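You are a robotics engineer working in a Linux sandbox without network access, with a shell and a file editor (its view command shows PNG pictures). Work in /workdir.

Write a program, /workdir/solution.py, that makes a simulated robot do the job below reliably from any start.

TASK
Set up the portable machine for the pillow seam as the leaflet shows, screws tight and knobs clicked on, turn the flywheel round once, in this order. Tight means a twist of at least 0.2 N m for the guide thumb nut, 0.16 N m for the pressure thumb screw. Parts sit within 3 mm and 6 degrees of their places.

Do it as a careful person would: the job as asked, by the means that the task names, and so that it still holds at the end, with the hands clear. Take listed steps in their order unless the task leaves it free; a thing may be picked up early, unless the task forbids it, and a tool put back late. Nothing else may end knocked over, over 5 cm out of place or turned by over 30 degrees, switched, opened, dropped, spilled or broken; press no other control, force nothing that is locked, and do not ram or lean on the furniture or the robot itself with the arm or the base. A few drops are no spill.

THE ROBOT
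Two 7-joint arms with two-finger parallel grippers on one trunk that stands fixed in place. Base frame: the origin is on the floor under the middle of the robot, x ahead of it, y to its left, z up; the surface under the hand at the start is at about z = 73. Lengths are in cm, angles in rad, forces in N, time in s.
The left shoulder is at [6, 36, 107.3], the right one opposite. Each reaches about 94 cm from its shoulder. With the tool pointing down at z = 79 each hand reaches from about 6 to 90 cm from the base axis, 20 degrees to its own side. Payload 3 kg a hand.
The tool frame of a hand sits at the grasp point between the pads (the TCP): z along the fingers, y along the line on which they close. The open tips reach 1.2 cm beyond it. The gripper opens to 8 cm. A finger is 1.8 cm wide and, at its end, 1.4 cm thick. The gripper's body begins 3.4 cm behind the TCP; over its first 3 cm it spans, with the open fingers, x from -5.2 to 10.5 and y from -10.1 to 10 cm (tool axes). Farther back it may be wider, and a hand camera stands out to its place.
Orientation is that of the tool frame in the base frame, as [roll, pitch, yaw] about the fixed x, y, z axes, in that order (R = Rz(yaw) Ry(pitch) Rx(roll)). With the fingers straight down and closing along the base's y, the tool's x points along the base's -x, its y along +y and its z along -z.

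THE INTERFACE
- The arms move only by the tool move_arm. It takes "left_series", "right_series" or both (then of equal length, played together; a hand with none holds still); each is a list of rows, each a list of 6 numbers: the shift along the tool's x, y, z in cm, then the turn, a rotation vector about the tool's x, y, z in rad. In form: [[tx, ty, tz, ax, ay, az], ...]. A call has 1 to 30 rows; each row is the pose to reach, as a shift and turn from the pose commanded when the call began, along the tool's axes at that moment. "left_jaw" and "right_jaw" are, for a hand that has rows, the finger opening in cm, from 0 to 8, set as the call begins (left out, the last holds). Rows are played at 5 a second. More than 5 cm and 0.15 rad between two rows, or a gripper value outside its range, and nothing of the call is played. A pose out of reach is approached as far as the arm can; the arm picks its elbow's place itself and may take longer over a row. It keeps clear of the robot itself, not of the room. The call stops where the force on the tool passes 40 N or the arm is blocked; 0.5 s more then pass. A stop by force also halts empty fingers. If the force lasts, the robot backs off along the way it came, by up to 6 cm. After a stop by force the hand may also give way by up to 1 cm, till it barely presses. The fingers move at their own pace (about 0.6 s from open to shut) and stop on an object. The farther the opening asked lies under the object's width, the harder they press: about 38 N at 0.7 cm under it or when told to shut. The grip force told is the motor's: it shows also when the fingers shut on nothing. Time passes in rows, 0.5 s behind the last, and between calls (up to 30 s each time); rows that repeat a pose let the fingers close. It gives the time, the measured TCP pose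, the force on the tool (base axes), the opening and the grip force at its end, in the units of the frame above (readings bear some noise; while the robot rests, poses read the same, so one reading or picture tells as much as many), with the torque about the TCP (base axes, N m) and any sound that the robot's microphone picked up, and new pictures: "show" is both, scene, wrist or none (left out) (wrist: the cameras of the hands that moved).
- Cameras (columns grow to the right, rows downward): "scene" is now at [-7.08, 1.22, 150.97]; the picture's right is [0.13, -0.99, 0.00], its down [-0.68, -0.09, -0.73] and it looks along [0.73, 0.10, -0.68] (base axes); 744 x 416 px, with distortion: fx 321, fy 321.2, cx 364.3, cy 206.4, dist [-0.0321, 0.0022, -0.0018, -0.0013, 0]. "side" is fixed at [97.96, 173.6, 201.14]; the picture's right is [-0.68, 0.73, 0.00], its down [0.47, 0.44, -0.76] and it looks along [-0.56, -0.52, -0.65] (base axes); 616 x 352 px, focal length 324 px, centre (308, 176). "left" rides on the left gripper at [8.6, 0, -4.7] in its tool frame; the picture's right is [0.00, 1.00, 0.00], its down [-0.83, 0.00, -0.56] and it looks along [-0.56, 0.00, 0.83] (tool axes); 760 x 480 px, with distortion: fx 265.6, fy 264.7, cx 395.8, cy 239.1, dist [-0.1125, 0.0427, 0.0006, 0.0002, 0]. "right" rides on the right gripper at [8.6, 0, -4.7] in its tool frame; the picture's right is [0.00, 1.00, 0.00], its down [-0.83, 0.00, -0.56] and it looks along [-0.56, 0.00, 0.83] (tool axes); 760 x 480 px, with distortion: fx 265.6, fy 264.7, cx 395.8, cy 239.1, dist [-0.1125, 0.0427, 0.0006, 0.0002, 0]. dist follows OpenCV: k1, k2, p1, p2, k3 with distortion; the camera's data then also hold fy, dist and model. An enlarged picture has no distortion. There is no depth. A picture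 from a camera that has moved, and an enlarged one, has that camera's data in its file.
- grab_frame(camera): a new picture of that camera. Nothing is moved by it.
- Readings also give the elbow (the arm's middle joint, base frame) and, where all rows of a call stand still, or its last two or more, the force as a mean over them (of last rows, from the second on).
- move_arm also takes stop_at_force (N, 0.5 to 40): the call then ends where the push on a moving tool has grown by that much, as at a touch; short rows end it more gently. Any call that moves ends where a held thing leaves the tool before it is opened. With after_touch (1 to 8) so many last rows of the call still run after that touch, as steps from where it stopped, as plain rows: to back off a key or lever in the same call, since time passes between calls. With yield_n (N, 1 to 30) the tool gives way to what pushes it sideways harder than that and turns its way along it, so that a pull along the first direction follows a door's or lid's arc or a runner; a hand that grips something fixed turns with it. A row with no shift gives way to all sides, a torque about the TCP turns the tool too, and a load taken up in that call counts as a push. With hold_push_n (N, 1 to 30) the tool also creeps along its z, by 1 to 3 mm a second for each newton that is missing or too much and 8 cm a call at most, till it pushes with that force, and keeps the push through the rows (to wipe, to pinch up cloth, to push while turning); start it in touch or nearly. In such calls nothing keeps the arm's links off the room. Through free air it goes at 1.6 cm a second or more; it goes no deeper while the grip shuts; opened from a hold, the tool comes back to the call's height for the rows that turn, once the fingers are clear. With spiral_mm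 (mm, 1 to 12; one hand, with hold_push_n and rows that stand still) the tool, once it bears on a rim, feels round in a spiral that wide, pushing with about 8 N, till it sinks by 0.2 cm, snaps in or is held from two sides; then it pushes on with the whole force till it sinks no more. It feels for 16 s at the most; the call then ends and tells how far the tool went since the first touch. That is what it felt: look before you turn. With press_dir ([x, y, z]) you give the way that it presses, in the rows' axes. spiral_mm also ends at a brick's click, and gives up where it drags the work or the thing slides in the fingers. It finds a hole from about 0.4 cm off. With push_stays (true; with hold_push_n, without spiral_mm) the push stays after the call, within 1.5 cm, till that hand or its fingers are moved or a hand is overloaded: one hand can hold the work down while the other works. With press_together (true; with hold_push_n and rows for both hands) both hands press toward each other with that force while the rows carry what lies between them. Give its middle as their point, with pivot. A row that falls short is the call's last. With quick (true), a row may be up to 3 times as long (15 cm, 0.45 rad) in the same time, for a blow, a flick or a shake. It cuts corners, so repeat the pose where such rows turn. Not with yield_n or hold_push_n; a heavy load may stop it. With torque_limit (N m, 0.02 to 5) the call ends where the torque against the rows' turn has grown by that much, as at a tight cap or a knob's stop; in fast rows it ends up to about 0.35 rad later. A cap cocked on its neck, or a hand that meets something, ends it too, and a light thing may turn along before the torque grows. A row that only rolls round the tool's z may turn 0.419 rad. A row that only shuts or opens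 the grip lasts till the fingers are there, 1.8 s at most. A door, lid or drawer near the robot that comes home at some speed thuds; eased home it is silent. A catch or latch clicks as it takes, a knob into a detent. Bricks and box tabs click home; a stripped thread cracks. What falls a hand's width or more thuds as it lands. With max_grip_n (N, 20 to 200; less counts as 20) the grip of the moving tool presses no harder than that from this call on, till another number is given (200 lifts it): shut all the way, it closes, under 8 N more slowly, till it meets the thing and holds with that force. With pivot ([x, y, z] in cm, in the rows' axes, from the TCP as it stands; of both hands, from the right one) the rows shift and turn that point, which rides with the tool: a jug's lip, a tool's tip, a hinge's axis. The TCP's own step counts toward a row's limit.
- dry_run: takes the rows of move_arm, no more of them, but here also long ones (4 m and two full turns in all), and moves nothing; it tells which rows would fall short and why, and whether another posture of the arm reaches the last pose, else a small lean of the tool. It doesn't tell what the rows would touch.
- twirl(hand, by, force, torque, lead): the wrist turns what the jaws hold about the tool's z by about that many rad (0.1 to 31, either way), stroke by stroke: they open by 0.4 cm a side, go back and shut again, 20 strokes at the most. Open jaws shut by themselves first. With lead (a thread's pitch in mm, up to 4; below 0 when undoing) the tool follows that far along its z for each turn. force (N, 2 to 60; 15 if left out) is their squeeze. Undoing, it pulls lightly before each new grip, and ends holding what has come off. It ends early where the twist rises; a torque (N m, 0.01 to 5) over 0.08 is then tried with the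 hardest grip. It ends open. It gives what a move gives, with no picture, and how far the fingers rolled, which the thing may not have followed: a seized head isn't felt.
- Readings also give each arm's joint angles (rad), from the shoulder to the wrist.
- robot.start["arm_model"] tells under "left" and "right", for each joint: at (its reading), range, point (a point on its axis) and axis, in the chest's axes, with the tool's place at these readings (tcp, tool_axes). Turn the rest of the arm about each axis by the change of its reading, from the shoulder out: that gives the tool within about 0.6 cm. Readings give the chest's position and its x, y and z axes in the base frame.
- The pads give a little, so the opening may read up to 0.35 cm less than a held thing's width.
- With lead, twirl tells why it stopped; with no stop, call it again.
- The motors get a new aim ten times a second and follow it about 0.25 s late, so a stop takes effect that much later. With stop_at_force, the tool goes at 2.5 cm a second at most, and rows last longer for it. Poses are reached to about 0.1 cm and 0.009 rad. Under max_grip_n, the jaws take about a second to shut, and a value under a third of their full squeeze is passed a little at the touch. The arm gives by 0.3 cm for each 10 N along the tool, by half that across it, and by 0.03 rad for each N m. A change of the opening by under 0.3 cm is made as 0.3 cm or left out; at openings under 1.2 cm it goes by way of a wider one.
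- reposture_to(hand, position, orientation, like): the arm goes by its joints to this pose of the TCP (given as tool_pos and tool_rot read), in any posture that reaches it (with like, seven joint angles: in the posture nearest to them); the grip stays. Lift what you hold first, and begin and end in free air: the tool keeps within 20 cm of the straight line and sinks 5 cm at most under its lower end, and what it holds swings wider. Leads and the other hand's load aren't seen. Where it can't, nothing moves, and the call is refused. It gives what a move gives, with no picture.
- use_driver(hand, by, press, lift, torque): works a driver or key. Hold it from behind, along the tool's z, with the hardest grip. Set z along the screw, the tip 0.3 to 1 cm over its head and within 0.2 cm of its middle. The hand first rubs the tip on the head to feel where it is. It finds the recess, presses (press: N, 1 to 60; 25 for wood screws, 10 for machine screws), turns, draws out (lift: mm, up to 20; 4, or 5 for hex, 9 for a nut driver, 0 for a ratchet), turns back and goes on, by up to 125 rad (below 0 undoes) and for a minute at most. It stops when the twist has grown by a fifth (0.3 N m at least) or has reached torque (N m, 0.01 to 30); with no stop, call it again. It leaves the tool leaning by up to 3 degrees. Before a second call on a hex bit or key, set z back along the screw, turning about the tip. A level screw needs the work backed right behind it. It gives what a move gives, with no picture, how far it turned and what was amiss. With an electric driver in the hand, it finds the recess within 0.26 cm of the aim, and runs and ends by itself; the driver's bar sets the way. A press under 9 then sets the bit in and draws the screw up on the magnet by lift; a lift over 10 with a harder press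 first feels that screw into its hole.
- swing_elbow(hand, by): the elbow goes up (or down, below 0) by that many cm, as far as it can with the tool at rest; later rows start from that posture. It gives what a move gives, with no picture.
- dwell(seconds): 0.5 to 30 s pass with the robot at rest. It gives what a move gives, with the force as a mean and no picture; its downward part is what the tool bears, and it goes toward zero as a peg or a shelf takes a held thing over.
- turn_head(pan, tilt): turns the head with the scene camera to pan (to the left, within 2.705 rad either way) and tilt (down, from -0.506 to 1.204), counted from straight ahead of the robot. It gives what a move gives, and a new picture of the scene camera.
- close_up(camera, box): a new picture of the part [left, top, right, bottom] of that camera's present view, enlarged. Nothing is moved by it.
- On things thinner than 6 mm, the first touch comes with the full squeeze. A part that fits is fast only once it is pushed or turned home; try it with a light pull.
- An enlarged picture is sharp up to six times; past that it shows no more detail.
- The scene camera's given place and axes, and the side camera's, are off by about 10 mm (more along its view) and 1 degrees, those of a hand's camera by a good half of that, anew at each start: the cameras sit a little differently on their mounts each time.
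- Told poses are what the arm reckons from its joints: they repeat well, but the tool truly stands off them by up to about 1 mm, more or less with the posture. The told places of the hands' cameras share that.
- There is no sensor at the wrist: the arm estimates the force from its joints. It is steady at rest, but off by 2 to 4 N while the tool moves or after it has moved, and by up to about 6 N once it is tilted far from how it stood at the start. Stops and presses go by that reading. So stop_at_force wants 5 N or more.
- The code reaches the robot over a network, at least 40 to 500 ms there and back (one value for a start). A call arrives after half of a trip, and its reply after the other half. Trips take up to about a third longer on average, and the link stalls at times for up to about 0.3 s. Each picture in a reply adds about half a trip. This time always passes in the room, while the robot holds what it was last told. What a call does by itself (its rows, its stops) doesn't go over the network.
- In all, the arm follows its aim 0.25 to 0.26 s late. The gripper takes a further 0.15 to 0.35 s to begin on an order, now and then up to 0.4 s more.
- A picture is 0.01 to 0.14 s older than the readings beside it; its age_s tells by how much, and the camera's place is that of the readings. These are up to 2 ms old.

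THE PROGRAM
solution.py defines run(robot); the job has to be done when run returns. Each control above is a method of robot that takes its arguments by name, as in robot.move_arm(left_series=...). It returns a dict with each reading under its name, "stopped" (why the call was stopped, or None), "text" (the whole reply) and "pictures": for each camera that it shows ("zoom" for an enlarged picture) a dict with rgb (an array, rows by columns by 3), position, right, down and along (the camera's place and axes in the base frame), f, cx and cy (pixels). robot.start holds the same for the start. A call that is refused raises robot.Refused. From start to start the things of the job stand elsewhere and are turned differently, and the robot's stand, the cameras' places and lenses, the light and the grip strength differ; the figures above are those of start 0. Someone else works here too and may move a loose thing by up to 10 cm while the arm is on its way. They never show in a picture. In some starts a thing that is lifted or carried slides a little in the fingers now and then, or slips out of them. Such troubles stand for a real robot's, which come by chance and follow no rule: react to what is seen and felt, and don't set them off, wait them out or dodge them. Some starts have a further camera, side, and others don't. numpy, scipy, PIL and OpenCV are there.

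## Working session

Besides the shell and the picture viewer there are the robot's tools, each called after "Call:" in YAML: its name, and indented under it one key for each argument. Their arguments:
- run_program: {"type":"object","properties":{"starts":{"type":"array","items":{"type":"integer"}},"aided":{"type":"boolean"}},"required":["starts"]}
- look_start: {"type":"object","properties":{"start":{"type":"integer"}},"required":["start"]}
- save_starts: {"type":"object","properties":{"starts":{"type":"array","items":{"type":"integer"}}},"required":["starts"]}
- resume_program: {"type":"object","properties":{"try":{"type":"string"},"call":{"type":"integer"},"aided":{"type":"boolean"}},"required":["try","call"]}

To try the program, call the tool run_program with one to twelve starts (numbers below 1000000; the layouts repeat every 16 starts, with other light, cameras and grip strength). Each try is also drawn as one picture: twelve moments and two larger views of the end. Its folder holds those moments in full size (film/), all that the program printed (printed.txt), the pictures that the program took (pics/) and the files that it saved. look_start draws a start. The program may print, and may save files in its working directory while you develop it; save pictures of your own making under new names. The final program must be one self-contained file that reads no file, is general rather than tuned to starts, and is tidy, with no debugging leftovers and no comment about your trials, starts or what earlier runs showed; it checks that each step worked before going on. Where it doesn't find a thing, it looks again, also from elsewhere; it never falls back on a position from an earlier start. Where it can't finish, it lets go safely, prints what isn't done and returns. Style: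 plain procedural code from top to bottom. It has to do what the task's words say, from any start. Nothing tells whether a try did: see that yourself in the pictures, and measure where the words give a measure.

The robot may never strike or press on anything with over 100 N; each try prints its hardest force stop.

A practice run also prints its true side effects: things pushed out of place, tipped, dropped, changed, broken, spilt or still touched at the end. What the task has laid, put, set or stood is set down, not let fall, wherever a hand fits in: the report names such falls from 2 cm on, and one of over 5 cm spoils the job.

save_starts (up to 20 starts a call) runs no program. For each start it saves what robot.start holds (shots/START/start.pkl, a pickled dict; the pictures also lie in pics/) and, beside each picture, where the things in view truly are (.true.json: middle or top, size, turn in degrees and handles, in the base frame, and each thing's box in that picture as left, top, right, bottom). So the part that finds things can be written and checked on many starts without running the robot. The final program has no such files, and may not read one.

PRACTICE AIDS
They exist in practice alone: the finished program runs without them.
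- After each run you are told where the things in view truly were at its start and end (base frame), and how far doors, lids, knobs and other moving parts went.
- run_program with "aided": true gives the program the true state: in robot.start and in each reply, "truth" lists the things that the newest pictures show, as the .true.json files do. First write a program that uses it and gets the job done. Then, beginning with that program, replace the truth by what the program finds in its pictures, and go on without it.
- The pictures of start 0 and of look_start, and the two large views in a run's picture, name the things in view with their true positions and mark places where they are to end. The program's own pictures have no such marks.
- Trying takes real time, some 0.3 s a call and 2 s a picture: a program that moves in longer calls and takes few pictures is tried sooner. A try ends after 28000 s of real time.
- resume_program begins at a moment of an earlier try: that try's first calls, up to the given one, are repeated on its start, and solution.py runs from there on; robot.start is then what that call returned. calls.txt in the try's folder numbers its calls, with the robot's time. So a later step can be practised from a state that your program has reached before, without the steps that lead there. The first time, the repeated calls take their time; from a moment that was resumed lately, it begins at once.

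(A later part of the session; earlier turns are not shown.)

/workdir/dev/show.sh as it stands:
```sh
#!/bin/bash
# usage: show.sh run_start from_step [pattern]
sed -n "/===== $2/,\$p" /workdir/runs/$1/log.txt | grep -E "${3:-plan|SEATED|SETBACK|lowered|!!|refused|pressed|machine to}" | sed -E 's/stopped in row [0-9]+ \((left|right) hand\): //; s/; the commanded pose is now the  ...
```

```bash
cd /workdir; cat src/42_plan.py
```

```text
# ---------------------------------------------------------------- planning

def make_grip(width, at, facing, tilt, tip):
    """The tool's pose in the part's frame, and the part's width there."""
    lean = np.radians(tilt)
    pose = pointing_down((*at, tip + 1.2 * np.cos(lean) + 0.65 * abs(np.sin(lean))), facing, tilt)
    return shifted(pose, (0, -0.45 * np.sign(tilt) * (abs(tilt) > 40), 0)), width


def fits_hand(name, grip):
    """Whether the part stays clear of the gripper's body."""
    return clearance(carry(inverse(grip[0]), skin(name))[None], hand_shapes(grip[1])[6:])[0] > 0.4


def seating_grips(name):
    way = STEPS[name]
    return [make_grip(way.width, way.at, way.facing, tilt, tip) for tip in way.tips for tilt in way.tilts]


def carrying_grips(name):
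    """Grips for moving a part about. If none of the usual ones gets at it, also odd ones, high enough for a tray's rim."""
    way = STEPS[name]
    holds = list(filter(None, [(way.width, way.at, way.facing, way.tips[-1]), way.other]))
    tilts = (0, 15, 30, -20) + (48, 56, -50, 75, -75, 99, -99) * (name == "pin")
    flips = (0, 180) if len(equal_turns(name)) == 1 else (0,)
    for more_tilts, least_tip in (((), 0), ((22, -30, 40), 0), ((22, -30, 40), 0.68)):
        grips = [make_grip(width, at, facing + flip, tilt, max(tip, least_tip))
                 for width, at, facing, tip in holds for tilt in tilts + more_tilts for flip in flips]
        grips = [grip for grip in grips if fits_hand(name, grip)]
        if approaches(name, now.poses[name], grips):
            break
    return grips


def all_round_grips(name):
    """Grips on a part's main body from every side, for one that has fallen over."""
    body, grips = solids(name)[0], []
    sides = [frame(yaw=90)] if body.round else [frame(yaw=yaw) for yaw in (0, 90, 180, 270)] + [frame(roll=90), frame(roll=-90)]
    for past, side, along, tilt in product((0.45, 0.15), sides, (-2.7, 2.7) if body.half[1] > 4 else (0,), range(0, 360, 10)):
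        pose = body.pose @ frame((0, along, 0)) @ side @ frame(pitch=tilt) @ frame((past - 1.2) * UP)
        width = round(2 * abs(side[:3, 1]) @ body.half, 2)
        if 2 < width < 6 and fits_hand(name, (pose, width)):
            grips.append((pose, width))
    return grips


def height_of(pose):
    """How high over the table the lowest part of the hand is at this tool pose."""
    return carry(pose, [(0, 0, 0), (10.6, 0, -5), (-5.2, 0, -4.6), (0, 10.4, -3.4), (0, -10.4, -3.4)])[:, 2].min() - now.table


def way_out(pose, *offsets):
    """Tool poses from a place by way of the offsets and then up to the travel height; from far out, also inward."""
    path = [pose] + [shifted(pose, offset) for offset in offsets]
    climb = np.array([min(0.4 * (76 - path[-1][0, 3]), 0), 0, max(TRAVEL - height_of(path[-1]), 3)])
    return path + [shifted(path[-1], climb * (part ** 2, 0, part)) for part in (0.15, 0.35, 0.65, 1)]


def way_up(hand):
    """The way from where a hand is to the travel height: straight up, or first out from under the machine's arm."""
    ways = [way_out(tool(hand), part / 4, part / 2, part)[1:]
            for part in [(0, 0, 0.5), (0, -6, 0.5), (0, -12, 0.5)] @ now.poses.get("machine", frame())[:3, :3].T]
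    return max(ways, key=lambda way: min(np.min(hand_room(np.array(way[2:]), 4, obstacles())), 0.5))


def with_grip(approach, grip, offsets):
    """Completes an approach by the pose of the part, the opening of the fingers and the offsets of its way out."""
    vars(approach).update(part=approach.tool @ inverse(grip[0]), width=grip[1], offsets=offsets,
                          opening=round(grip[1] + SLACK + min(approach.room, 1.0), 1))
    return approach


def approaches(name, pose, grips, offsets=(), hands=HANDS, turns=None):
    """The best way for each hand and grip to a part at this pose: {(hand, number of the grip): approach}."""
    best = {}
    for width in {width for _, width in grips}:
        tools = [(number, pose @ frame(yaw=turn) @ grip[0]) for number, grip in enumerate(grips) if grip[1] == width
                 for turn in turns or equal_turns(name)]
        tools = [(number, at) for number, at in tools if at[2, 2] < 0 and abs(at[2, 1]) < 0.2]
        paths = np.reshape([way_out(at, *offsets) for _, at in tools], (-1, len(offsets) + 5, 4, 4))
        for way in rate_paths(paths, width + SLACK, obstacles(name), hands):
            key = way.hand, tools[way.number][0]
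            way.merit -= 1.5 * key[1] / len(grips) + 4 * abs(way.tool[2, 1])
            if key not in best or way.merit > best[key].merit:
                best[key] = with_grip(way, grips[key[1]], offsets)
    if not best and not offsets and floor_under(pose[:3, 3]) > now.table + 1:
        return approaches(name, pose, grips, (1.5 * UP, 1.5 * UP + now.poses["machine"][:3, :3] @ (0, -8, 2)), hands)
    return best


def seat_approaches(name, grips, height=0.0):
    """The ways to a part this high over its seat. The nut needs room for a first stroke."""
    way = STEPS[name]
    lifted = (way.rise - way.sinks) * UP
    return approaches(name, shifted(seat_of(name), (way.sinks + height) * UP), grips,
                      (lifted, lifted + now.poses["machine"][:3, :3] @ way.away), turns=(0, 15, 30) * (name == "nut"))


def best_pair(takes, puts):
    """The merit, take and put of the best transfer that keeps to one hand and one grip."""
    pairs = [(takes[key].merit + puts[key].merit, takes[key], puts[key]) for key in takes if key in puts]
    return max(pairs, key=lambda pair: pair[0], default=None)


def free_spots(name, pose):
    """Places on the table or the trays where there is room for a part now at this pose, the handiest first."""
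    places = grid((40, 85), (-45, 70), 3.0).reshape(-1, 2)
    radius = length(skin(name) - middle(name)).max()
    places = places[on_bench(places - (radius + 1.5, 0)) & on_bench(places + (0, radius + 1.5))]
    spots = np.array([(*place, floor_under(place)) for place in places])
    room = clearance(spots[:, None] + 0.3 * UP, standing(obstacles(name)), 12.0) - radius
    here = (pose[:2, 3] + now.poses["machine"][:2, 3] + (50, 0)) / 3
    chosen = []
    for i in np.argsort(length(places - here) - 3 * np.minimum(room, 6) + 2 * np.maximum(places[:, 0] - 65, 0)):
        if room[i] > 1.5 and all(length(spots[i] - spot) > 7 for spot in chosen):
            chosen.append(spots[i])
    return chosen


def resting_poses(name, spot, leans):
    """Ways to lay a part down at a spot."""
    for lean in leans + (PIN_LEAN,) * (name == "pin"):
        lying = frame(pitch=lean) @ frame(-middle(name))
        lift = -carry(lying, skin(name))[:, 2].min()
        for turn in (0,) if is_round(name) and not lean else (0, 45, -45, 90, -90, 135, -135, 180):
            yield frame(spot + lift * UP, yaw_of(now.poses["machine"]) + turn) @ lying


def plan_move(name, grips, worth=lambda pose: 1.0, leans=(0,)):
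    """The take and put that lay a part down at a free spot. worth rates its pose there, or gives None for a useless one."""
    takes, found = approaches(name, now.poses[name], grips), []
    for spot in free_spots(name, now.poses[name]) if takes else ():
        for pose in resting_poses(name, spot, leans):
            merit = worth(pose)
            pair = merit and best_pair(takes, approaches(name, pose, grips, hands={hand for hand, _ in takes}))
            if pair:
                found.append((pair[0] + merit, *pair[1:]))
        if len(found) >= 4:
            break
    if not found:
        raise Setback(f"no hand can bring the {name} to its place")
    return max(found, key=lambda entry: entry[0])[1:]


def plan_transfer(name):
    """The take and put that bring a part to its seat, or else to a spot for a new grip; and whether it is the seat.

    A pin that lies is first stood up on the machine's bed.
    """
    upright = now.poses[name][2, 2] > 0.7
    grips = seating_grips(name) if upright else carrying_grips(name)
    goals = [seat_approaches(name, grips)] if upright else [approaches(name, now.poses["machine"] @ frame(at), grips) for at in STANDS]

    def direct(pose):
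        takes = approaches(name, pose, grips, hands={hand for puts in goals for hand, _ in puts})
        return next(filter(None, (best_pair(takes, puts) for puts in goals)), (None,))

    merit, *pair = direct(now.poses[name])
    return (*pair, upright) if pair else (*plan_move(name, carrying_grips(name), lambda pose: direct(pose)[0]), False)


def plan_put_aside():
    """A free spot at which the load can be set down as it is held: upright if that can be, or else as it comes."""
    load = now.load
    for leans, spot in product(((0,), (12,), (90, 180), (25, 78, 110, 155)), free_spots(load.name, load_pose())):
        puts = [put for pose in resting_poses(load.name, spot, leans)
                for put in approaches(load.name, pose, [(inverse(load.held), load.width)], hands=[load.hand]).values()]
        if puts:
            return max(puts, key=lambda put: put.merit)
    raise Setback(f"there is no room to set the {load.name} down")


def meeting_ways(name, giver, given, taken):
    """Approaches of both hands to a part in the air between them, with these grips; None if they can't meet so."""
    toward = (0, -1 if giver == "left" else 1, 0)
    facing = from_twist(np.r_[0, 0, 0, Rotation.align_vectors([toward], [given[0][:3, 2] - taken[0][:3, 2]])[0].as_rotvec()])
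    for x, height in product((48, 58), (20, 38)):
        poses = [frame((x, 5, now.table + height), yaw, spin) @ facing for yaw in (0, 25, -25) for spin in range(0, 360, 30)]
        ways = [{}, {}]
        for found, hand, grip in zip(ways, (giver, other(giver)), (given, taken)):
            paths = np.array([way_out(at, -16 * at[:3, 2]) for at in poses @ grip[0]])
            for way in rate_paths(paths, grip[1] + SLACK, obstacles(name), [hand]):
                found[way.number] = with_grip(way, grip, (-16 * way.tool[:3, 2],))
        pair = best_pair(*ways)
        if pair:
            return pair[1:]
    return None


def plan_handover(name):
    """How one hand takes a part that has fallen over, and passes it to the other, which gets it by its top."""
    grips, aloft, options = all_round_grips(name), frame((now.table + 50) * UP), []
    from_top = [(frame(yaw=turn) @ pose, width) for pose, width in grips for turn in equal_turns(name)[::6]
                if pose[2, 2] < -0.9 and hand_room(shifted(pose, (now.table - 0.2) * UP)[None], width, [])[0] > 0]
    for (_, number), take in approaches(name, now.poses[name], grips).items():
        giver = placed(hand_shapes(take.width), aloft @ grips[number][0])
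        for pose, width in from_top:
            fingers, body = np.min(hand_room(aloft @ pose @ [frame(), frame(-2 * UP)], width, giver), 1)
            if fingers > 0.3 and body > 0.8:
                options.append((take.merit + 3 * min(fingers, 1) + body - 10 * pose[2, 2], take, grips[number], (pose, width)))
    for _, take, given, taken in sorted(options, key=lambda option: -option[0])[:20]:
        ways = meeting_ways(name, take.hand, given, taken)
        if ways:
            return take, *ways
    raise Setback(f"no hand can turn the {name} over")


def low_route(way_in):
    """Tool poses that carry the load low over the bench to where a way in begins. None if the arm can't follow."""
    load, first, last, shapes = now.load, tool(now.load.hand), way_in[0], obstacles()
    body, least = carry(load.held, skin(load.name)), to_twist(last @ inverse(first)) * (0, 0, 0, 1, 1, 1)
    for level, bend, turn in product(range(7, TRAVEL, 3), (0, -8), (least, least - 2 * np.pi * unit(least))):
        start, end = (pose[:3, 3] + max(now.table + level - carry(pose, body)[:, 2].min(), 0) * UP for pose in (first, last))
        parts = np.linspace(0, 1, int(max(length(end - start) / 2.5, length(turn) / 0.12)) + 2)
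        path = np.array([from_twist(part * turn) @ first for part in parts])
        path[:, :3, 3] = np.linspace(start, end, len(path)) + np.outer(np.sin(np.pi * parts), (bend, 0, 0))
        if bend and not on_bench(path[:, :2, 3] - (3, 0)).all():
            continue
        room = np.min([clearance(carry_all(path, body), shapes), *hand_room(path, load.opening, shapes)], 0)
        if room.min() >= np.clip(room[[0, -1]].min() - 0.05, 0.1, 1.8):
            postures, margin = follow(load.hand, [*path, *way_in], joints(load.hand))
            if margin > 0.15 and forearm_room(load.hand, postures, shapes).min() > 1:
                return path
    return None


def rehearse(machine):
    """Plans the job with the machine at this pose. Returns its merit and the parts that it would shut in."""
    real, now.poses = now.poses, {**now.poses, "machine": machine}
    merit, shut_in = 0 if plan_flywheel([8]) else -30 if plan_flywheel([6]) else -999, []
    for name in filter(real.__contains__, STEPS) if merit > -100 else ():
        try:
            take, put, seated = plan_transfer(name)
            merit += min(take.merit - 5, 0) + (min(put.merit - 4, 0) if seated else -2)
        except Setback:
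            if approaches(name, real[name], carrying_grips(name)) or not seat_approaches(name, seating_grips(name)):
                merit -= 100
            else:
                shut_in.append(name)
        now.poses[name] = seat_of(name)
    now.poses = real
    return merit - sum(6 if approaches(name, real[name], carrying_grips(name)) else 100 for name in shut_in), shut_in


def plan_flywheel(backs=(8, 4.5)):
    """The approach to the flywheel, from as far back along its axis as there is room.

    Its first is the tool's pose on the machine as a stroke begins.
    """
    hub = frame(WHEEL, pitch=-90)
    rolls = [[hub @ frame(yaw=first - part * STROKE) for part in (1, 0.5, 0)] for first in range(0, 360, 20)]
    for back in backs:
        out = back * now.poses["machine"][:3, 0]
        paths = np.array([[*tools[:2], *way_out(tools[2], out)] for tools in now.poses["machine"] @ rolls])
        way = max(rate_paths(paths, 8, obstacles()), key=lambda way: way.merit, default=None)
        if way:
            vars(way).update(first=rolls[way.number][2], out=out)
            return way
    return None


def machine_places():
    """Places for the machine, its front toward the robot; the handiest first."""
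    poses = np.array([frame((x, y, now.table), yaw) for x in range(56, 77, 2) for y in range(-16, 30)
                      for yaw in (-90, -80, -70, -100, -110)])
    foot = carry_all(poses, skin_of(SHAPES["machine"][2], 1.5))
    free = (clearance(foot, obstacles("machine")) > 1.2) & on_bench(foot[..., :2] - (3, 0)).all(1)
    poses = np.array([now.poses["machine"], *poses[free]])
    over = carry_all(inverse(poses), np.array([pose[:3, 3] + 12 * UP for name, pose in now.poses.items() if name in STEPS]))
    gaps = np.min([distance_to(shape, over) for shape in solids("machine")], 0)
    stretch = length(carry_all(poses, np.array([(*WELL, 0)]))[:, 0, :2] - now.arms["left"].points[0, :2])
    cost = (0.4 * abs(stretch - 62) + 0.1 * abs(poses[:, 1, 3]) + 0.1 * abs(np.array([*map(yaw_of, poses)]) + 90)
            + 0.05 * np.sum(np.maximum(14 - gaps, 0) ** 2, 1))
    cost[0] -= 3
    tried = []
    for pose in poses[np.argsort(cost)]:
        if not any(is_near(pose, earlier, 3) for earlier in tried):
            tried.append(pose)
            yield pose


def plan_machine_move(last, highest):
    """How to take the machine by its arm, and its poses on the way to last, lifted as little as may be."""
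    first, shapes = now.poses["machine"], obstacles("machine")
    hull = np.vstack([skin_of(shape, 1.2) for shape in solids("machine")[:6]])
    grips = [make_grip(HANDLE.width, HANDLE.at, flip, tilt, HANDLE.tips[0]) for tilt in HANDLE.tilts for flip in (0, 180)]
    takes = sorted(approaches("machine", first, grips).values(), key=lambda take: -take.merit)
    least, shift = yaw_of(inverse(first) @ last), last[:3, 3] - first[:3, 3]
    turns = (least, least - np.copysign(360, least))[:1 + int(abs(least) > 120)]
    for lift, turn, bend in product(np.arange(2, highest, 1.2), turns, [(0, 0, 0), (-4, 0, 0), (0, -4, 0), (0, 4, 0)]):
        path = np.array([frame(first[:3, 3] + part * shift + np.sin(np.pi * part) * np.array(bend) + lift * UP,
                               yaw_of(first) + part * turn) for part in np.linspace(0, 1, 25)])
        for take in takes if clearance(carry_all(path, hull), shapes).min() > 1.5 else ():
            tools = np.array([first, *path, last, shifted(last, 12 * UP)]) @ inverse(first) @ take.tool
            if follow(take.hand, tools, take.posture)[1] > 0.2:
                return take, path
    return None


def choose_machine_place():
    """A place for the machine, and the parts that have to be fetched from behind it beforehand."""
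    rated = []
    for count, place in zip(range(40), machine_places()):
        if np.allclose(place, now.poses["machine"]) or plan_machine_move(place, 4.5 + count):
            rated.append((*rehearse(place), place))
            log("place", place[:2, 3], "%.0f %.1f" % (yaw_of(place), rated[-1][0]), rated[-1][1])  # DEBUG
        if sum(merit > -100 for merit, _, _ in rated) >= 5:
            break
    if not rated:
        raise Setback("there is no room to turn the machine")
    _, shut_in, place = max(rated, key=lambda entry: entry[0])
    return place, shut_in


def plan_fetch(name, machine):
    """The take and put that bring a part to where it can be reached once the machine stands at this pose."""
    hull = placed(solids("machine"), machine)

    def worth(pose):
        real, now.poses = now.poses, {**now.poses, "machine": machine, name: pose}
        free = clearance(carry(pose, skin(name))[None], hull, 6.0)[0] > 5
        merits = [take.merit for take in approaches(name, pose, carrying_grips(name)).values()] if free else []
        now.poses = real
        return max(merits, default=None)

    return plan_move(name, carrying_grips(name), worth)
```

```bash
cd /workdir; cat src/40_arm.py; cat src/22_models.py; dev/show.sh runs/041_start156 plate | head -60
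```

```text
# ---------------------------------------------------------------- what the arms can reach

def read_arm(start, hand):
    model, chest = start["arm_model"][hand], frame(start["chest position"])
    chest[:3, :3] = np.transpose(start["chest axes"])
    low, high = np.transpose(model["range"])
    low[3] = 0.5    # the elbow is straight there
    return SimpleNamespace(at=np.array(model["at"]), low=low, high=high, tool=tool(hand),
                           points=carry(chest, model["point"]), axes=unit(model["axis"] @ chest[:3, :3].T))


def arm_frames(hand, angles):
    """For rows of joint angles: the tool's poses, and the joints' points and axes."""
    arm, chain, points, axes = now.arms[hand], np.tile(np.eye(4), (len(angles), 1, 1)), [], []
    for point, axis, angle in zip(arm.points, arm.axes, (angles - arm.at).T):
        points.append(chain[:, :3, :3] @ point + chain[:, :3, 3])
        axes.append(chain[:, :3, :3] @ axis)
        chain[:, :3, :3] = chain[:, :3, :3] @ Rotation.from_rotvec(angle[:, None] * axis).as_matrix()
        chain[:, :3, 3] = points[-1] - chain[:, :3, :3] @ point
    return chain @ arm.tool, np.stack(points, 1), np.stack(axes, 1)


def solve_arm(hand, goals, angles, rounds, ease=0.0):
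    """Joint angles for the goals, and how far they stay from the limits (below zero if a goal is missed).

    With ease, the elbow also moves up, and away from the limits and the wall.
    """
    arm = now.arms[hand]
    for count in range(rounds):
        tools, points, axes = arm_frames(hand, angles)
        miss = np.c_[(goals[:, :3, 3] - tools[:, :3, 3]) / 50,
                     Rotation.from_matrix(goals[:, :3, :3] @ tools[:, :3, :3].swapaxes(1, 2)).as_rotvec()]
        effect = np.concatenate([np.cross(axes, tools[:, None, :3, 3] - points) / 50, axes], 2).swapaxes(1, 2)
        wish = np.clip(angles, arm.low + 0.4, arm.high - 0.4) - angles - angles * (0, 0, 0.15, 0, 0.15, 0, 0)
        if "wall" in now.poses:
            crowding = np.maximum(now.poses["wall"][1, 3] + WALL + 18 - points[:, 3, 1], 0)
            wish[:, :3] += crowding[:, None] * np.cross(axes[:, :3], points[:, 3:4] - points[:, :3])[..., 1] / 300
        wish = wish[..., None] * ease * (count < rounds - 4)
        change = wish + effect.swapaxes(1, 2) @ np.linalg.solve(effect @ effect.swapaxes(1, 2) + 1e-4 * np.eye(6),
                                                                miss[..., None] - effect @ wish)
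        change = change[..., 0] / np.maximum(1, abs(change).max(1) / 0.4)
        angles = np.clip(angles + change, arm.low, arm.high)
    return angles, np.where(length(miss) < 0.005, np.minimum(angles - arm.low, arm.high - angles).min(1), -1)


def postures_for(hand, goals):
    """The easiest posture for each goal."""
    arm, found = now.arms[hand], []
    for wrist in np.linspace(arm.low[6], arm.high[6], 7)[1::2]:
        found.append(solve_arm(hand, goals, np.tile([0.3, 0.4, 0, 1.8, 0, 1.0, wrist], (len(goals), 1)), 30, 0.8))
    angles, margins = map(np.array, zip(*found))
    best = np.argmax(np.minimum(margins, 0.3) - 0.1 * abs(angles[..., 4]), 0)
    return angles[best, np.arange(len(goals))]


def follow(hand, path, posture):
    """The postures along a path, and how far they stay from the limits."""
    postures, margin = [posture], 1.0
    for pose in path:
        angles, margins = solve_arm(hand, pose[None], postures[-1][None], 6)
        postures.append(angles[0])
        margin = min(margin, margins[0])
    return np.array(postures[1:]), margin


def obstacles(*but):
    return [shape for shape in known_shapes(*but) if shape.colour]


def standing(shapes):
    """Those that stand out over the trays' floors."""
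    return [shape for shape in shapes if shape.pose[2, 3] + shape.half[2] > now.table + 0.9 or shape.half[0] < 9]


def clearance(points, shapes, enough=3.0):
    """For each set of points, how near it comes to the shapes."""
    gaps, centres = np.full(len(points), enough), points.mean(1)
    radii = length(points - centres[:, None]).max(1)
    for shape in shapes:
        near = distance_to(shape, centres) - radii < np.where(gaps > 0, gaps, -np.inf)
        if near.any():
            gaps[near] = np.minimum(gaps[near], distance_to(shape, points[near]).min(1))
    return gaps


def carry_all(poses, points):
    return points @ poses[:, :3, :3].swapaxes(1, 2) + poses[:, None, :3, 3]


def hand_room(poses, opening, shapes):
    """How much room the fingers and the rest of the hand have at each pose."""
    fingers = carry_all(poses, np.vstack([skin_of(shape, 0.45) for shape in hand_shapes(opening)[:6]]))
    body = carry_all(poses, np.vstack([skin_of(shape, 1.1) for shape in hand_shapes(opening)[6:]]))
    grounded = np.minimum(clearance(fingers, shapes), fingers[..., 2].min(1) - now.table) < -0.2
    return (np.where(grounded, -1, clearance(fingers + 0.25 * UP, standing(shapes))),
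            np.minimum(clearance(body, shapes), body[..., 2].min(1) - now.table))


def other(hand):
    return HANDS[hand == "left"]


def forearm_room(hand, angles, shapes):
    """How far the arm stays from the shapes, the table and the other hand in each posture."""
    tools, points, axes = arm_frames(hand, angles)
    elbow, wrist, flange, inward = points[:, 3], points[:, 5], points[:, 6], (8.2 if hand == "right" else -8.2) * axes[:, 5]
    balls = np.stack([flange - back * tools[:, :3, 2] for back in (0, 4.5, 9, 13.5)]
                     + [wrist + part * (elbow - wrist) + side * inward * (1 - part)
                        for part in (0, 0.15, 0.3, 0.5, 0.75, 1) for side in (0, 1)], 1)
    apart = length(np.hstack([balls[..., :2], tools[:, None, :2, 3]]) - PARKED[other(hand)]).min(1) - 18
    return np.min([clearance(balls, shapes, 10.0), clearance(points[:, 2:4], shapes, 14.0) - 4,
                   balls[..., 2].min(1) - now.table, apart], 0) - 5.5


def is_near(pose, second, distance):
    """Whether two poses are alike, a turn of 4 degrees counting as about a centimetre."""
    return length(to_twist(inverse(pose) @ second) * (1, 1, 1, 15, 15, 15)) < distance


def rate_paths(paths, opening, shapes, hands=HANDS):
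    """Rates ways out from a place. paths[i] lists tool poses from that place to the travel height.

    For each hand that can follow one, yields an approach: its merit, both its ends, the posture at its top and the
    room that the fingers have. It counts for less if something blocks the camera's sight or the closing fingers, or if
    one like it has failed.
    """
    fingers, body = np.full((2, len(paths)), 3.0)
    for poses in paths.swapaxes(0, 1):
        free = (fingers > 0) & (body > 0.1)
        if free.any():
            fingers[free], body[free] = np.minimum((fingers[free], body[free]), hand_room(poses[free], opening, shapes))
    numbers = np.flatnonzero((fingers > 0) & (body > 0.1))
    if not len(numbers):
        return
    sight = carry_all(paths[numbers, 0], np.linspace((1, 0, 0), (8.4, 0, -4.6), 12))
    hampered = (clearance(sight, standing(shapes)) < 0.3) | (hand_room(paths[numbers, 0], opening - SLACK, shapes)[0] < 0)
    for hand in hands:
        angles, margin, room = postures_for(hand, paths[numbers, 0]), 0.4, 3.0
        for poses in paths[numbers].swapaxes(0, 1):
            angles, margins = solve_arm(hand, poses, angles, 10)
            margin, room = np.minimum(margin, margins), np.minimum(room, forearm_room(hand, angles, shapes))
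        for i in np.flatnonzero((margin > 0.1) & (room > 0.3)):
            merit = 3 * min(fingers[numbers[i]], 0.8) + 1.5 * np.sqrt(body[numbers[i]]) + 0.3 * room[i] + 6 * margin[i]
            merit -= 3 * (hampered[i] + sum(is_near(pose, paths[numbers[i], 0], 4) for pose in now.failed))
            yield SimpleNamespace(hand=hand, number=numbers[i], merit=merit - 0.2 * abs(angles[i, [2, 4, 6]]).sum(),
                                  tool=paths[numbers[i], 0], top=paths[numbers[i], -1], posture=angles[i], room=fingers[numbers[i]])


def knob_shapes(colour):
    return [drum(1.6, (0.12, 1.6), colour, bevel=0.22), drum(1.51, (0, 0.12), colour),
            drum(1.09, (1.6, 1.6)), drum(0.93, (1.6, 1.6)), drum(0.38, (0, 0.9))]


def tray_shapes(x, y):
    rims = [block((-x, x), (y - 0.5, y), (0, 1.3), "beige"), block((x - 0.5, x), (-y, y), (0, 1.3), "beige")]
    return [block((0.5 - x, x - 0.5), (0.5 - y, y - 0.5), (0, TRAY_FLOOR), "beige"), *rims, *placed(rims, frame(yaw=180))]


# The machine's frame has x toward the flywheel and y away from its front; every origin is the middle of the foot.
WELL, STUD, WHEEL = (-9.35, -3.26), (-3.28, -4.84), (19.25, 1.9, 16.8)
PRESSURE, TENSION, WIDTH, STUB, WINDER = [(x, 1.9) for x in (-9.9, -4.1, 1.9, 8.3, 14.7)]
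TRAYS, TRAY_FLOOR, LEAFLET_LEAN, PIN_LEAN, WALL = ("wide tray", "narrow tray"), 0.7, 30, 99, -80.5
SHAPES = {
    "machine": [
        drum(1.74, (4.0, 4.55), None, WELL),
        block((-11.95, -6.75), (-5.15, -1.37), (4.55, 5.3)),
        block((-17.8, 17.8), (-6.95, 6.95), (0, 1.47), "teal"),
        block((-13.33, 17.78), (-6.94, 6.94), (1.47, 5.3), "slate"),
        block((-11.3, 16.75), (-1.19, 4.94), (15.4, 20.5), "white", 0.3),
        block((-12.37, -6.67), (-1.19, 4.94), (11.4, 19.5), "white", 0.3),
        block((10.93, 17.8), (-1.19, 4.94), (4.0, 19.5), "white", 0.3),
        *placed([drum(1.25, (-2.8, 2.8), "white")], frame((-11.12, 1.9, 19.25), roll=90)),
        *placed([drum(1.25, (-2.8, 2.8), "white")], frame((16.55, 1.9, 19.25), roll=90)),
        *placed([drum(3.14, (-1.3, 1.15), "teal", bevel=0.46)], frame(WHEEL, pitch=90)),
        *placed([drum(1.9, (1.2, 2.05), "teal", bevel=0.24)], frame((14.55, 0, 12.6), roll=90)),
        block((-10.06, -8.65), (0.43, 3.53), (6.9, 7.0), "steel"),
        drum(0.25, (7.0, 11.3), "steel", (-9.38, 2.85)),
        drum(0.25, (5.3, 5.77), "steel", (-7.44, -0.05), 0.1),
        drum(0.25, (5.3, 5.77), "steel", (-11.24, -6.24), 0.1),
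        drum(0.25, (5.3, 6.1), "steel", (-5.27, -4.84), 0.1),
        drum(0.29, (5.3, 7.9), "steel", STUD, 0.1),
        drum(0.34, (1.47, 3.15), "steel", (-15.6, -4.0), 0.1),
        drum(0.34, (1.47, 3.15), "steel", (-15.6, 4.0), 0.1),
        drum(0.39, (20.5, 21.65), "steel", PRESSURE, 0.1),
        *[drum(0.34, (20.5, 21.35), "steel", at, 0.12) for at in (TENSION, WIDTH, STUB)],
        drum(0.26, (20.8, 22.4), "steel", WINDER, 0.09),
        drum(0.84, (20.5, 20.8), "steel", WINDER),
        drum(0.43, (20.5, 21.8), "slate", (16.38, 2.87), 0.03)],
    "mat": [block((-21.0, 21.0), (-26.0, 26.0), (0, 0), "mat")],
    "wall": [block((-120, 90), (-150, WALL), (0, 150), "white")],    # in the mat's frame
    "basket": [block((-10.7, 10.7), (-9.8, 9.8), (0, 5.9), "brown")],
    "leaflet": placed([block((0, 0.2), (-24, 24), (0, 38.0), "white")], frame(pitch=LEAFLET_LEAN)),
    "wide tray": tray_shapes(15.3, 9.85),
    "narrow tray": tray_shapes(15.3, 8.25),
    "case": [drum(1.7, (0, 1.35), "black"), drum(1.1, (0.2, 1.1)), drum(1.25, (1.1, 1.35))],
    "bobbin": [drum(1.02, (1.05, 1.15), "white"), drum(0.96, (0.08, 1.05), "orange"), drum(1.02, (0, 0.08), "white"),
               drum(0.31, (0, 1.15))],
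    "plate": [block((-2.8, 2.8), (-5.3, 5.3), (0, 0.5), "steel"), block((-1.7, 1.7), (-3.4, 0.0), (0, 0.5)),
              drum(0.32, (0, 0.5), None, (1.9, 1.5)), drum(0.32, (0, 0.5), None, (-1.9, -4.7))],
    "cover": [block((-1.95, 1.95), (-1.95, 1.95), (0.5, 0.68), "sky"), block((-1.6, 1.6), (-1.6, 1.6), (0, 0.5), "sky"),
              block((-1.07, 1.07), (-0.28, 0.28), (0.68, 1.58), "sky")],
    "guide": [block((-1.28, 3.17), (-3.57, -0.85), (0, 1.0), "olive"),
              block((-1.28, -0.37), (-0.85, 3.57), (0, 1.0), "olive"),
              block((-3.17, -1.28), (1.65, 3.57), (0.55, 1.22), "olive"),
              drum(0.33, (0, 1.0), None, (-0.42, -2.2)), drum(0.37, (0, 1.0), None, (1.58, -2.2))],
    "nut": [drum(1.28, (0.3, 1.4), "steel", bevel=0.04), drum(0.75, (0, 0.3), "steel"), drum(0.33, (0, 1.4)), drum(0.75, (0, 0))],
    "extension": [block((-2.13, 2.13), (-6.97, 6.97), (0, 3.78), "slate"),
                  drum(0.42, (0, 1.7), None, (0, -4.0)), drum(0.42, (0, 1.7), None, (0, 4.0))],
    "width knob": knob_shapes("red"),
    "tension knob": knob_shapes("teal"),
    "screw": [drum(1.31, (0.15, 1.7), "steel", bevel=0.22), drum(1.18, (0, 0.15), "steel"), drum(0.43, (0, 1.3))],
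    "spare bobbin": [drum(1.02, (1.08, 1.15), "blue"), drum(0.42, (0.07, 1.08), "blue"), drum(1.02, (0, 0.07), "blue"),
                     drum(0.31, (0, 1.15))],
    "pin": [drum(1.17, (0, 1.15), "white", bevel=0.14), drum(0.3, (1.15, 6.95), "white", bevel=0.12), drum(0.39, (0, 0.9))],
    "felt": [drum(1.59, (0, 0.38), "green"), drum(0.37, (0, 0.38))],
    "spool": [drum(1.3, (4.14, 4.38), "cream"), drum(1.22, (0.25, 4.14), "orange"), drum(1.3, (0, 0.25), "cream"),
              drum(0.36, (0, 4.38))],
    "cap": [drum(1.46, (0, 1.3), "yellow", bevel=0.15), drum(0.36, (0, 1.0))],
}

# Log ratios of red and blue to green and log brightness, against the table's wood; then how much each may vary.
COLOURS = {
    "mat": (-0.47, 0.10, -0.62, 0.14, 0.07, 0.45), "beige": (-0.05, 0.06, -0.12, 0.03, 0.04, 0.45),
    "green": (-0.55, -0.14, -0.55, 0.2, 0.12, 0.55), "cream": (-0.10, 0.13, 0.3, 0.04, 0.05, 0.4),
    "orange": (0.55, -0.38, -0.7, 0.3, 0.25, 0.7), "blue": (-0.45, 0.58, -0.25, 0.25, 0.19, 0.7),
    "teal": (-0.42, 0.28, -0.5, 0.17, 0.09, 0.7), "red": (0.68, 0.16, -0.57, 0.35, 0.14, 0.7),
    "yellow": (0.05, -0.7, -0.15, 0.13, 0.38, 0.6), "black": (-0.12, 0.24, -1.05, 0.08, 0.1, 0.65),
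    "slate": (-0.155, 0.29, -0.35, 0.06, 0.07, 0.7), "white": (-0.12, 0.21, 0.25, 0.06, 0.09, 0.65),
    "steel": (-0.12, 0.22, 0.0, 0.07, 0.11, 0.85), "sky": (-0.23, 0.30, 0.22, 0.08, 0.08, 0.45),
    "olive": (-0.103, 0.09, -0.35, 0.03, 0.07, 0.8), "brown": (0.09, -0.14, -0.55, 0.07, 0.1, 0.5),
    "fabric": (0.25, 0.15, -0.3, 0.3, 0.2, 0.7),
}

sed: can't read /workdir/runs/runs/041_start156/log.txt: No such file or directory
```

```bash
cd /workdir; cat dev/show.sh; cat dev/calls.sh; dev/show.sh 041_start156 plate | cut -c1-220 | head -50
```

```text
#!/bin/bash
# usage: show.sh run_start from_step [pattern]
sed -n "/===== $2/,\$p" /workdir/runs/$1/log.txt | grep -E "${3:-plan|SEATED|SETBACK|lowered|!!|refused|pressed|machine to}" | sed -E 's/stopped in row [0-9]+ \((left|right) hand\): //; s/; the commanded pose is now the measured one//; s/the (left|right) tool went since the first touch//; s/  +/ /g; s/\[ /[/g; s/ \]/]/g' | cut -c1-${W:-170}
#!/bin/bash
# usage: calls.sh run from to [regex]
awk -v a=$2 -v b=$3 '{n=substr($1,2)+0} n>=a && n<=b' /workdir/runs/$1/log.txt | grep -E "${4:-.}" | sed -E 's/stopped in row [0-9]+ \((left|right) hand\): //; s/; the commanded pose is now the measured one//; s/  +/ /g; s/\[ /[/g; s/ \]/]/g' | cut -c1-${W:-150}
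[159 246s] plan plate l(59,44) y1 t-0 m6.6 l(51,22) y-45 t0 m8.2 False
[172 271s] SETBACK the left hand met something on its way
[190 288s] SETBACK no hand can bring the plate to its place
[206 310s] SETBACK no hand can bring the plate to its place
[222 330s] SETBACK no hand can bring the plate to its place
[238 347s] SETBACK no hand can bring the plate to its place
[254 363s] SETBACK no hand can bring the plate to its place
[270 381s] SETBACK no hand can bring the plate to its place
[286 400s] SETBACK no hand can bring the plate to its place
[302 418s] SETBACK no hand can bring the plate to its place
[318 433s] SETBACK no hand can bring the plate to its place
```

```bash
cd /workdir; W=200 dev/calls.sh 041_start156 155 208; sed -n 160,180p runs/041_start156/calls.txt | cut -c1-150; ls runs/041_start156 | head -30; grep -n "" runs/041_start156/trace.txt | sed -n 165,176p | cut -c1-330
```

```text
[158 242s] machine 0.72 [-0.15 0.04 0. -0. 0. -0.3] ERR [-0.06 0.21 -0.06] yaw 0.1
[158 242s] SEATED bobbin 0.28 [-0.06 -0. 0.11 2.72 -1.16 0.01] true [-0.15 -0.04 -0.08] yaw 51 tilt 0
[158 242s] ===== plate
[159 246s] plan plate l(59,44) y1 t-0 m6.6 l(51,22) y-45 t0 m8.2 False
[162 252s] seen 0.86 [-0.01 0.01 0.05] ERR [0.02 0.14 0.07] tilt 0/0
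[164 256s] seen 0.84 [-0. 0. -0.01] ERR [0.02 0.14 0.06] tilt 0/0
[166 260s] seen 0.90 [-0.01 0. 0.02] ERR [0.01 0.15 0.08] tilt 0/0
[169 266s] gripped 5.51 5.6
[171 268s] in hand 0.84 0.60 [-0. -0. -0.01] ERR [0.06 0.15 -0.02] tilt 0/0
[171 268s] route (array([8.25, 8.26]), 11)
[172 271s] stopped row 7 (left hand): the held thing left the tool; [0.1, -1.8, 0.4] short by [-3.76 -10.03 0.03]
[172 271s] SETBACK the left hand met something on its way
[190 288s] found plate 0.96 ERR [0.03 0.05 0.17] tilt 0/0
[190 288s] SETBACK no hand can bring the plate to its place
[206 310s] found plate 0.99 ERR [0.01 0.08 0.2] tilt 0/0
[206 310s] SETBACK no hand can bring the plate to its place
160 249.4 s reposture_to
161 251.7 s move_arm
162 251.8 s close_up
163 256.1 s move_arm
164 256.2 s close_up
165 259.6 s move_arm
166 259.7 s close_up
167 262.3 s move_arm
168 264.3 s move_arm
169 266.5 s move_arm
170 268.3 s move_arm
171 268.4 s close_up
172 270.9 s move_arm
173 273.5 s move_arm
174 277.4 s move_arm
175 279.0 s reposture_to
176 281.0 s move_arm
177 282.1 s dwell
178 282.3 s grab_frame
179 282.5 s close_up
180 282.6 s close_up
calls.txt
film
film.png
k076_001_machine.jpg
k078_002_machine.jpg
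k080_003_machine.jpg
k096_004_case.jpg
k098_005_case.jpg
k100_006_case.jpg
k107_007_case.jpg
k111_008_case.jpg
k111_009_machine.jpg
k113_010_case.jpg
k113_011_machine.jpg
k115_012_case.jpg
k115_013_machine.jpg
k125_014_machine.jpg
k125_015_case.jpg
k125_016_case.jpg
k129_017_bobbin.jpg
k131_018_bobbin.jpg
k140_019_bobbin.jpg
k144_020_bobbin.jpg
k144_021_machine.jpg
k146_022_bobbin.jpg
k146_023_machine.jpg
k148_024_bobbin.jpg
k148_025_machine.jpg
k158_026_machine.jpg
k158_027_bobbin.jpg
165:[165] move_ {'stop_at_force': 12} None None [-15.46  -8.05  -3.85] yaw 1 tilt 0  
166:[166] close {} None None [-15.46  -8.05  -3.85] yaw 1 tilt 0  
167:[167] move_ {} None None [-15.46  -8.05  -3.85] yaw 1 tilt 0  
168:[168] move_ {'stop_at_force': 8} None None [-15.46  -8.05  -3.85] yaw 1 tilt 0  
169:[169] move_ {'left_jaw': 0.0} None None [-15.46  -8.05  -3.75] yaw 1 tilt 0  
170:[170] move_ {} [-0.7, -2.0, -0.9] [58.91 43.93 79.8 ] [-15.46  -8.05   0.25] yaw 1 tilt 0  
171:[171] close {} [-0.7, -2.0, -0.9] [58.91 43.93 79.8 ] [-15.46  -8.05   0.25] yaw 1 tilt 0  
172:[172] move_ {} [0.1, -1.8, 0.4] [54.42 32.37 81.32] [ -6.66 -12.15  -5.25] yaw -9 tilt 0  
173:[173] move_ {'left_jaw': 6.8} [-1.2, -1.2, 1.0] [54.44 32.35 81.35] [ -6.66 -12.15  -5.35] yaw -9 tilt 0  
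174:[174] move_ {} None None [ -6.66 -12.15  -5.35] yaw -9 tilt 0  
175:[175] repos {} None None [ -6.66 -12.15  -5.35] yaw -9 tilt 0  
176:[176] move_ {'left_jaw': 8.0} None None [ -6.66 -12.15  -5.35] yaw -9 tilt 0  
```

```bash
cd /workdir; cat dev/lib.py | head -120; cat dev/debug.py
```

```text
import os; os.environ["OPENBLAS_NUM_THREADS"]="1"
import glob,json,pickle,os,sys,time
for f in sorted(glob.glob('/workdir/src/*.py')): exec(compile(open(f).read(),f,'exec'))
np.set_printoptions(precision=3,suppress=True,linewidth=170)
now.mount_error={h:np.eye(4) for h in HANDS}; now.failed=[]
MOUNT=np.eye(4); MOUNT[:3,:3]=np.c_[[0,1,0],[-.8271,0,-.562],[-.562,0,.8271]]; MOUNT[:3,3]=[8.35,0,-4.55]
def loadpic(f):
    c=json.load(open(f[:-4]+'.json')); c['rgb']=cv2.imread(f)[:,:,::-1].copy(); return c
def loadview(f,hand,tl=None,opening=8,mount=MOUNT):
    v=make_view(loadpic(f),hand,opening); v.tool=tl; v.file=f
    if tl is None: v.tool=v.told@inverse(mount)
    return v
def load_survey(d):
    log=pickle.load(open(d+'/log.pkl','rb'))[0]
    fs=[f for f in sorted(glob.glob(d+'/pics/*.png')) if '/000_' not in f]
    return [[loadview(f,h,t) for f in fs[5*i:5*i+5]] for i,(h,t) in enumerate(log)]
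SURVEYS={0:'runs/015_start0',**{s:'runs/016_start%d'%s for s in(1,3,6,9,10,13)}}
AB={'portable machine':'machine','bobbin case':'case','wound bobbin':'bobbin','throat plate':'plate','bobbin cover':'cover','half-inch edge guide':'guide','guide thumb nut':'nut','bed extension':'extension','width knob':'width knob','tension knob':'tension knob','pressure thumb screw':'screw','spare bobbin':'spare bobbin','spool holder pin':'pin','spool felt':'felt','top spool':'spool','spool cap':'cap'}
def truth(s):
    th={}
    for f in glob.glob(f'/workdir/shots/{s%16}/pics/*.true.json'):
        for t in json.load(open(f))['things']: th[AB[t['name']]]=t
    return th
def montage(ims,cols,out='/workdir/pics/a.png'):
    h=max(i.shape[0] for i in ims); w=max(i.shape[1] for i in ims)
    M=np.zeros((-(-len(ims)//cols)*h,cols*w,3),np.uint8)
    for k,i in enumerate(ims): M[k//cols*h:k//cols*h+i.shape[0],k%cols*w:k%cols*w+i.shape[1]]=np.clip(i,0,255)
    cv2.imwrite(out,M[:,:,::-1])
def draw(view,shapes,pose,size=300,others=(),margin=1.25,at=None,rad=None,text=''):
    p,a=outline(view,edges_of(shapes),pose); k=in_sight(view,p,placed(shapes,pose)+list(others)); uv=project(view,p)
    if at is None: c=(uv.min(0)+uv.max(0))/2; r=(uv.max(0)-uv.min(0)).max()/2*margin
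    else: c=project(view,np.array(at)); r=rad*view.lens[0,0]/carry(inverse(camera_of(view)),at)[2]
    s=-size/2/r; A=np.array([[s,0,size/2-s*c[0]],[0,s,size/2-s*c[1]]])
    im=cv2.warpAffine(view.image,A,(size,size),flags=cv2.INTER_CUBIC)
    for q in uv[k]@A[:,:2].T+A[:,2]:
        q=np.round(q).astype(int)
        if 0<=q.min() and q.max()<size: im[q[1],q[0]]=(255,0,255); 
        if 0<=q.min() and q.max()<size-1: im[q[1]+1,q[0]]=(255,255,0)
    if text: cv2.putText(im,text,(2,11),0,.38,(255,255,0))
    return im
def true_pose(t): return frame((*t['centre'][:2],t['centre'][2]-t['size'][2]/2),t['yaw'])
def old_views():
    V=[]
    for f in sorted(glob.glob('runs/005_start5/pics/*zoom.png'))[:-4]: V.append(loadview(f,'left'))
    for f in sorted(glob.glob('runs/006_start5/pics/*zoom.png')): V.append(loadview(f,'left' if int(os.path.basename(f)[:3])<38 else 'right'))
    return V
def stations_of(V):
    S=[]
    for v in V:
        if S and length(S[-1][0].told[:3,3]-v.told[:3,3])<.2: S[-1].append(v)
        else: S.append([v])
    return S
import re
def refine_dims(src,insts,reaches=(.2,.15,.1,.07,.05,.05),view_sigma=.1,fixed=(),tilt=.01,prior=.15):
    """src: model text; insts: list of [pose, views, others]; equal literals are tied"""
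    names=[n for n in dict.fromkeys(re.findall(r'\d+\.\d+',src)) if n not in fixed]; x0=np.array([float(n) for n in names]); x=x0.copy()
    text=lambda x,f='%.7f': re.sub(r'\d+\.\d+',lambda m:f%x[names.index(m[0])] if m[0] in names else m[0],src)
    nd=len(x); nv=sum(len(i[1]) for i in insts); N=nd+6*len(insts)+3*nv; off=np.zeros((nv,3))
    for reach in reaches:
      for it in range(2):
        sh=eval(text(x)); E=edges_of(sh,.1); dE=[]
        for k in range(nd):
            for e in(1e-4,-1e-4):
                E2=edges_of(eval(text(x+e*np.eye(nd)[k])),.1)
                if E2.shape==E.shape: dE.append((E2,e)); break
            else: dE.append((E,1))
        H=np.zeros((N,N)); g=np.zeros(N); j=0; res=[]
        for i,(P,vs,others) in enumerate(insts):
            for v in vs:
                Q=shifted(P,off[j]); p,a=outline(v,E,Q); k=in_sight(v,p,placed(sh,Q)+others)
                if k.sum()>5:
                    ac,o,c,px=edge_offsets(v,p[k],a[k],reach)
                    J=np.c_[np.array([np.sum((outline(v,E2[k],Q)[0]-p[k])*ac,1)/e for E2,e in dE]).T,ac,np.cross(p[k]-P[:3,3],ac),ac]
                    w=c/(max(reach/4,px/2)**2+o**2)/8; idx=np.r_[:nd,nd+6*i+np.arange(6),nd+6*len(insts)+3*j+np.arange(3)]
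                    H[np.ix_(idx,idx)]+=J.T@(J*w[:,None]); g[idx]+=J.T@(w*o); res.append(c*(abs(o)<max(.03,px)))
                j+=1
        pr=np.r_[np.full(nd,1/prior**2),np.tile([1,1,1,1/tilt**2*100,1/tilt**2*100,1e3],len(insts)),np.full(3*nv,1/view_sigma**2)]
        d=np.linalg.solve(H+np.diag(pr),g-pr*np.r_[x-x0,np.zeros(6*len(insts)),off.ravel()])
        x+=d[:nd]; off+=d[nd+6*len(insts):].reshape(-1,3)
        for i,I in enumerate(insts):
            t=d[nd+6*i:nd+6*i+6]; P=I[0].copy(); P[:3,:3]=Rotation.from_rotvec(t[3:]).as_matrix()@P[:3,:3]; P[:3,3]+=t[:3]; I[0]=P
    return text(x,'%.2f'),off,np.concatenate(res).mean()
def model_src(n):
    s=open('/workdir/src/22_models.py').read(); i=s.index('"%s": '%n)+len(n)+4
    if s[i]!='[': i=s.index('return ')+7
    j=i;d=0
    while True:
        d+=(s[j]=='[')-(s[j]==']'); j+=1
        if d==0: return s[i:j].replace('colour','"red"')
def setup(s):
    cal=pickle.load(open('/workdir/dev/cal.pkl','rb')); st=load_survey(SURVEYS[s]); now.mount_error=cal[s][0]; now.table=73.; now.poses={}; now.wood={h:np.zeros(3) for h in HANDS}
    wide=[v[0] for v in st]; tiles=sum([v[1:] for v in st],[])
    for h in HANDS: balance_colours(h,[v for v in wide if v.hand==h])
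    return wide,tiles,cal[s][1]
def fake_world(s):
    global tool
    st=pickle.load(open('shots/%d/start.pkl'%s,'rb')); T=truth(s); now.table=73.; now.readings=st
    def tool(hand):
        r,p,y=np.degrees(st[hand+'_tool_rot']); return frame(st[hand+'_tool_pos'],y,p,r)
    now.arms={h:read_arm(st,h) for h in HANDS}
    f=np.array(T['felt']['centre'][:2]); f=np.round((f-(66.8,-13.5))/5)*5+(66.8,-13.5); M=frame((*(f+(.7,41)),73))
    now.poses={'mat':M,'wall':M,'wide tray':M@frame((-4.6,21,0)),'narrow tray':M@frame((-4.6,-45,0)),'basket':M@frame((14,44.7,0)),'leaflet':M@frame((20,-43,0))}
    for n,t in T.items():
        now.poses[n]=true_pose(t)
        if n=='pin' and t['tilt']>45: now.poses[n]=frame(t['centre'],s*67,99)@frame(-middle(n))
    if os.path.exists('dev/poses%d.pkl'%s): now.poses['leaflet']=pickle.load(open('dev/poses%d.pkl'%s,'rb'))['leaflet']
def descr(a):
    T=a.tool; y=np.degrees(np.arctan2(-T[0,1],T[1,1])); t=np.degrees(np.arctan2(-T[2,0],-T[2,2]))
    return '%s(%.0f,%.0f) y%.0f t%.0f m%.1f'%(a.hand[0],T[0,3],T[1,3],y,t,a.merit)
def why(name,T,width,offsets=(),hands=HANDS):
    path=np.array(way_out(T,*offsets)); sh=obstacles(name); print(' room',np.round(hand_room(path,width+SLACK,sh),2).tolist())
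    for h in hands:
        q=postures_for(h,path[:1]); print('  ',h,q[0].round(2),end=' ')
        for p in path:
            q,m=solve_arm(h,p[None],q,5); print('%.2f/%.1f'%(m[0],forearm_room(h,q,sh)[0]),end=' ')
        print()
def world(s):
    fake_world(s%16)
    for f in glob.glob('runs/027_start%d/state_machine.pkl'%(s%16)): now.poses['leaflet']=pickle.load(open(f,'rb'))['poses']['leaflet']
    if s>=16:

# ---- debugging aids
import pickle, base64, zlib, time as _time
np.set_printoptions(precision=2, suppress=True, linewidth=200)
DEG = np.array([1, 1, 1, 57.3, 57.3, 57.3])
AB={'portable machine':'machine','bobbin case':'case','wound bobbin':'bobbin','throat plate':'plate','bobbin cover':'cover','half-inch edge guide':'guide','guide thumb nut':'nut','bed extension':'extension','width knob':'width knob','tension knob':'tension knob','pressure thumb screw':'screw','spare bobbin':'spare bobbin','spool holder pin':'pin','spool felt':'felt','top spool':'spool','spool cap':'cap'}
now.calls = 0; now.done_stages = []; TRUTH = {}; KEPT = [0]
def log(*a):
    with open("log.txt", "a") as f: print("[%d %.0fs]" % (now.calls, now.readings.get("time", 0)), *a, file=f)
_call = call
def call(control, **arguments):
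    reply = _call(control, **arguments)
    t = reply.get("truth")
    if t:
        for th in (t["things"] if isinstance(t, dict) and "things" in t else t):
            if th["name"] in AB: TRUTH[AB[th["name"]]] = th
    with open("trace.txt", "a") as f:
        n = getattr(now, "subject", None); h = now.load.hand if getattr(now, "load", None) else None
        print("[%d]" % now.calls, control[:5], {k: v for k, v in arguments.items() if k[-3:] in ("jaw", "h_n", "rce")}, h and now.readings[h + "_ft_force"], h and tool(h)[:3, 3], n in STEPS and on_machine(n), "| pin" if n in ON_PIN else "", on_machine("pin") if n in ON_PIN else "", file=f)
    return reply
def err(name, pose=None, spot=None):
    pose = now.poses.get(name) if pose is None else pose
    if name not in TRUTH or pose is None: return ""
    t = TRUTH[name]
    if name == "machine":
        s = (0, 0, 0) if spot is None else spot
        return "ERR %s yaw %.1f" % (carry(pose, s) - carry(frame((*t["centre"][:2], t["centre"][2] - 11.2), t["yaw"]), s), (yaw_of(pose) - t["yaw"] + 180) % 360 - 180)
    return "ERR %s tilt %.0f/%d" % (carry(pose, middle(name)) - t["centre"], np.degrees(np.arccos(np.clip(pose[2, 2], -1, 1))), t["tilt"])
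def on_machine(name):
    if name not in TRUTH or "machine" not in TRUTH: return ""
    m, t = TRUTH["machine"], TRUTH[name]
    return "%s yaw %.0f tilt %d" % (carry(inverse(frame((*m["centre"][:2], m["centre"][2] - 11.2), m["yaw"])), t["centre"]) - middle(name) - STEPS[name].seat, t["yaw"] - m["yaw"], t["tilt"])
def descr(a):
    T=a.tool; y=np.degrees(np.arctan2(-T[0,1],T[1,1])); t=np.degrees(np.arctan2(-T[2,0],-T[2,2]))
    return '%s(%.0f,%.0f) y%.0f t%.0f m%.1f'%(a.hand[0],T[0,3],T[1,3],y,t,a.merit)
def keep(views, name, pose):
    for v in views:
        p,a=outline(v,edges_of(SHAPES[name]),pose); k=in_sight(v,p,placed(SHAPES[name],pose)+known_shapes(name)); im=v.image.copy()
        for q in np.round(project(v,p[k])).astype(int): im[q[1]-1:q[1]+2,q[0]-1:q[0]+2]=(255,0,255); im[q[1],q[0]]=(255,255,0)
        KEPT[0]+=1; cv2.imwrite("k%03d_%03d_%s.jpg"%(now.calls,KEPT[0],name.replace(" ","")),im[::-1,::-1,::-1])
def checkpoint(name):
    if name in now.done_stages or name in SKIP: return True
    pickle.dump({k: v for k, v in vars(now).items() if k not in ("robot", "readings")}, open("state_%s.pkl" % name.replace(" ", ""), "wb"))
    now.done_stages.append(name); log("=====", name)
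    if name == STOP: raise SystemExit
    return False
def restore(robot):
    if "arm_model" in robot.start and robot.start.get("time", 0) == 0: return False
    vars(now).update(clicked=set(), aim=None, failed=[], run_down=0)
    vars(now).update(pickle.loads(zlib.decompress(base64.b64decode(STATE))), robot=robot, tools={}); note_readings(robot.start)
    return True
def final_look():
    m = now.poses.get("machine", frame((65, 10, 73)))
    call("turn_head", pan=float(np.arctan2(m[1, 3], m[0, 3] + 7)), tilt=0.75)
    log("FINAL", "; ".join("%s %s" % (n, on_machine(n)) for n in STEPS))
```

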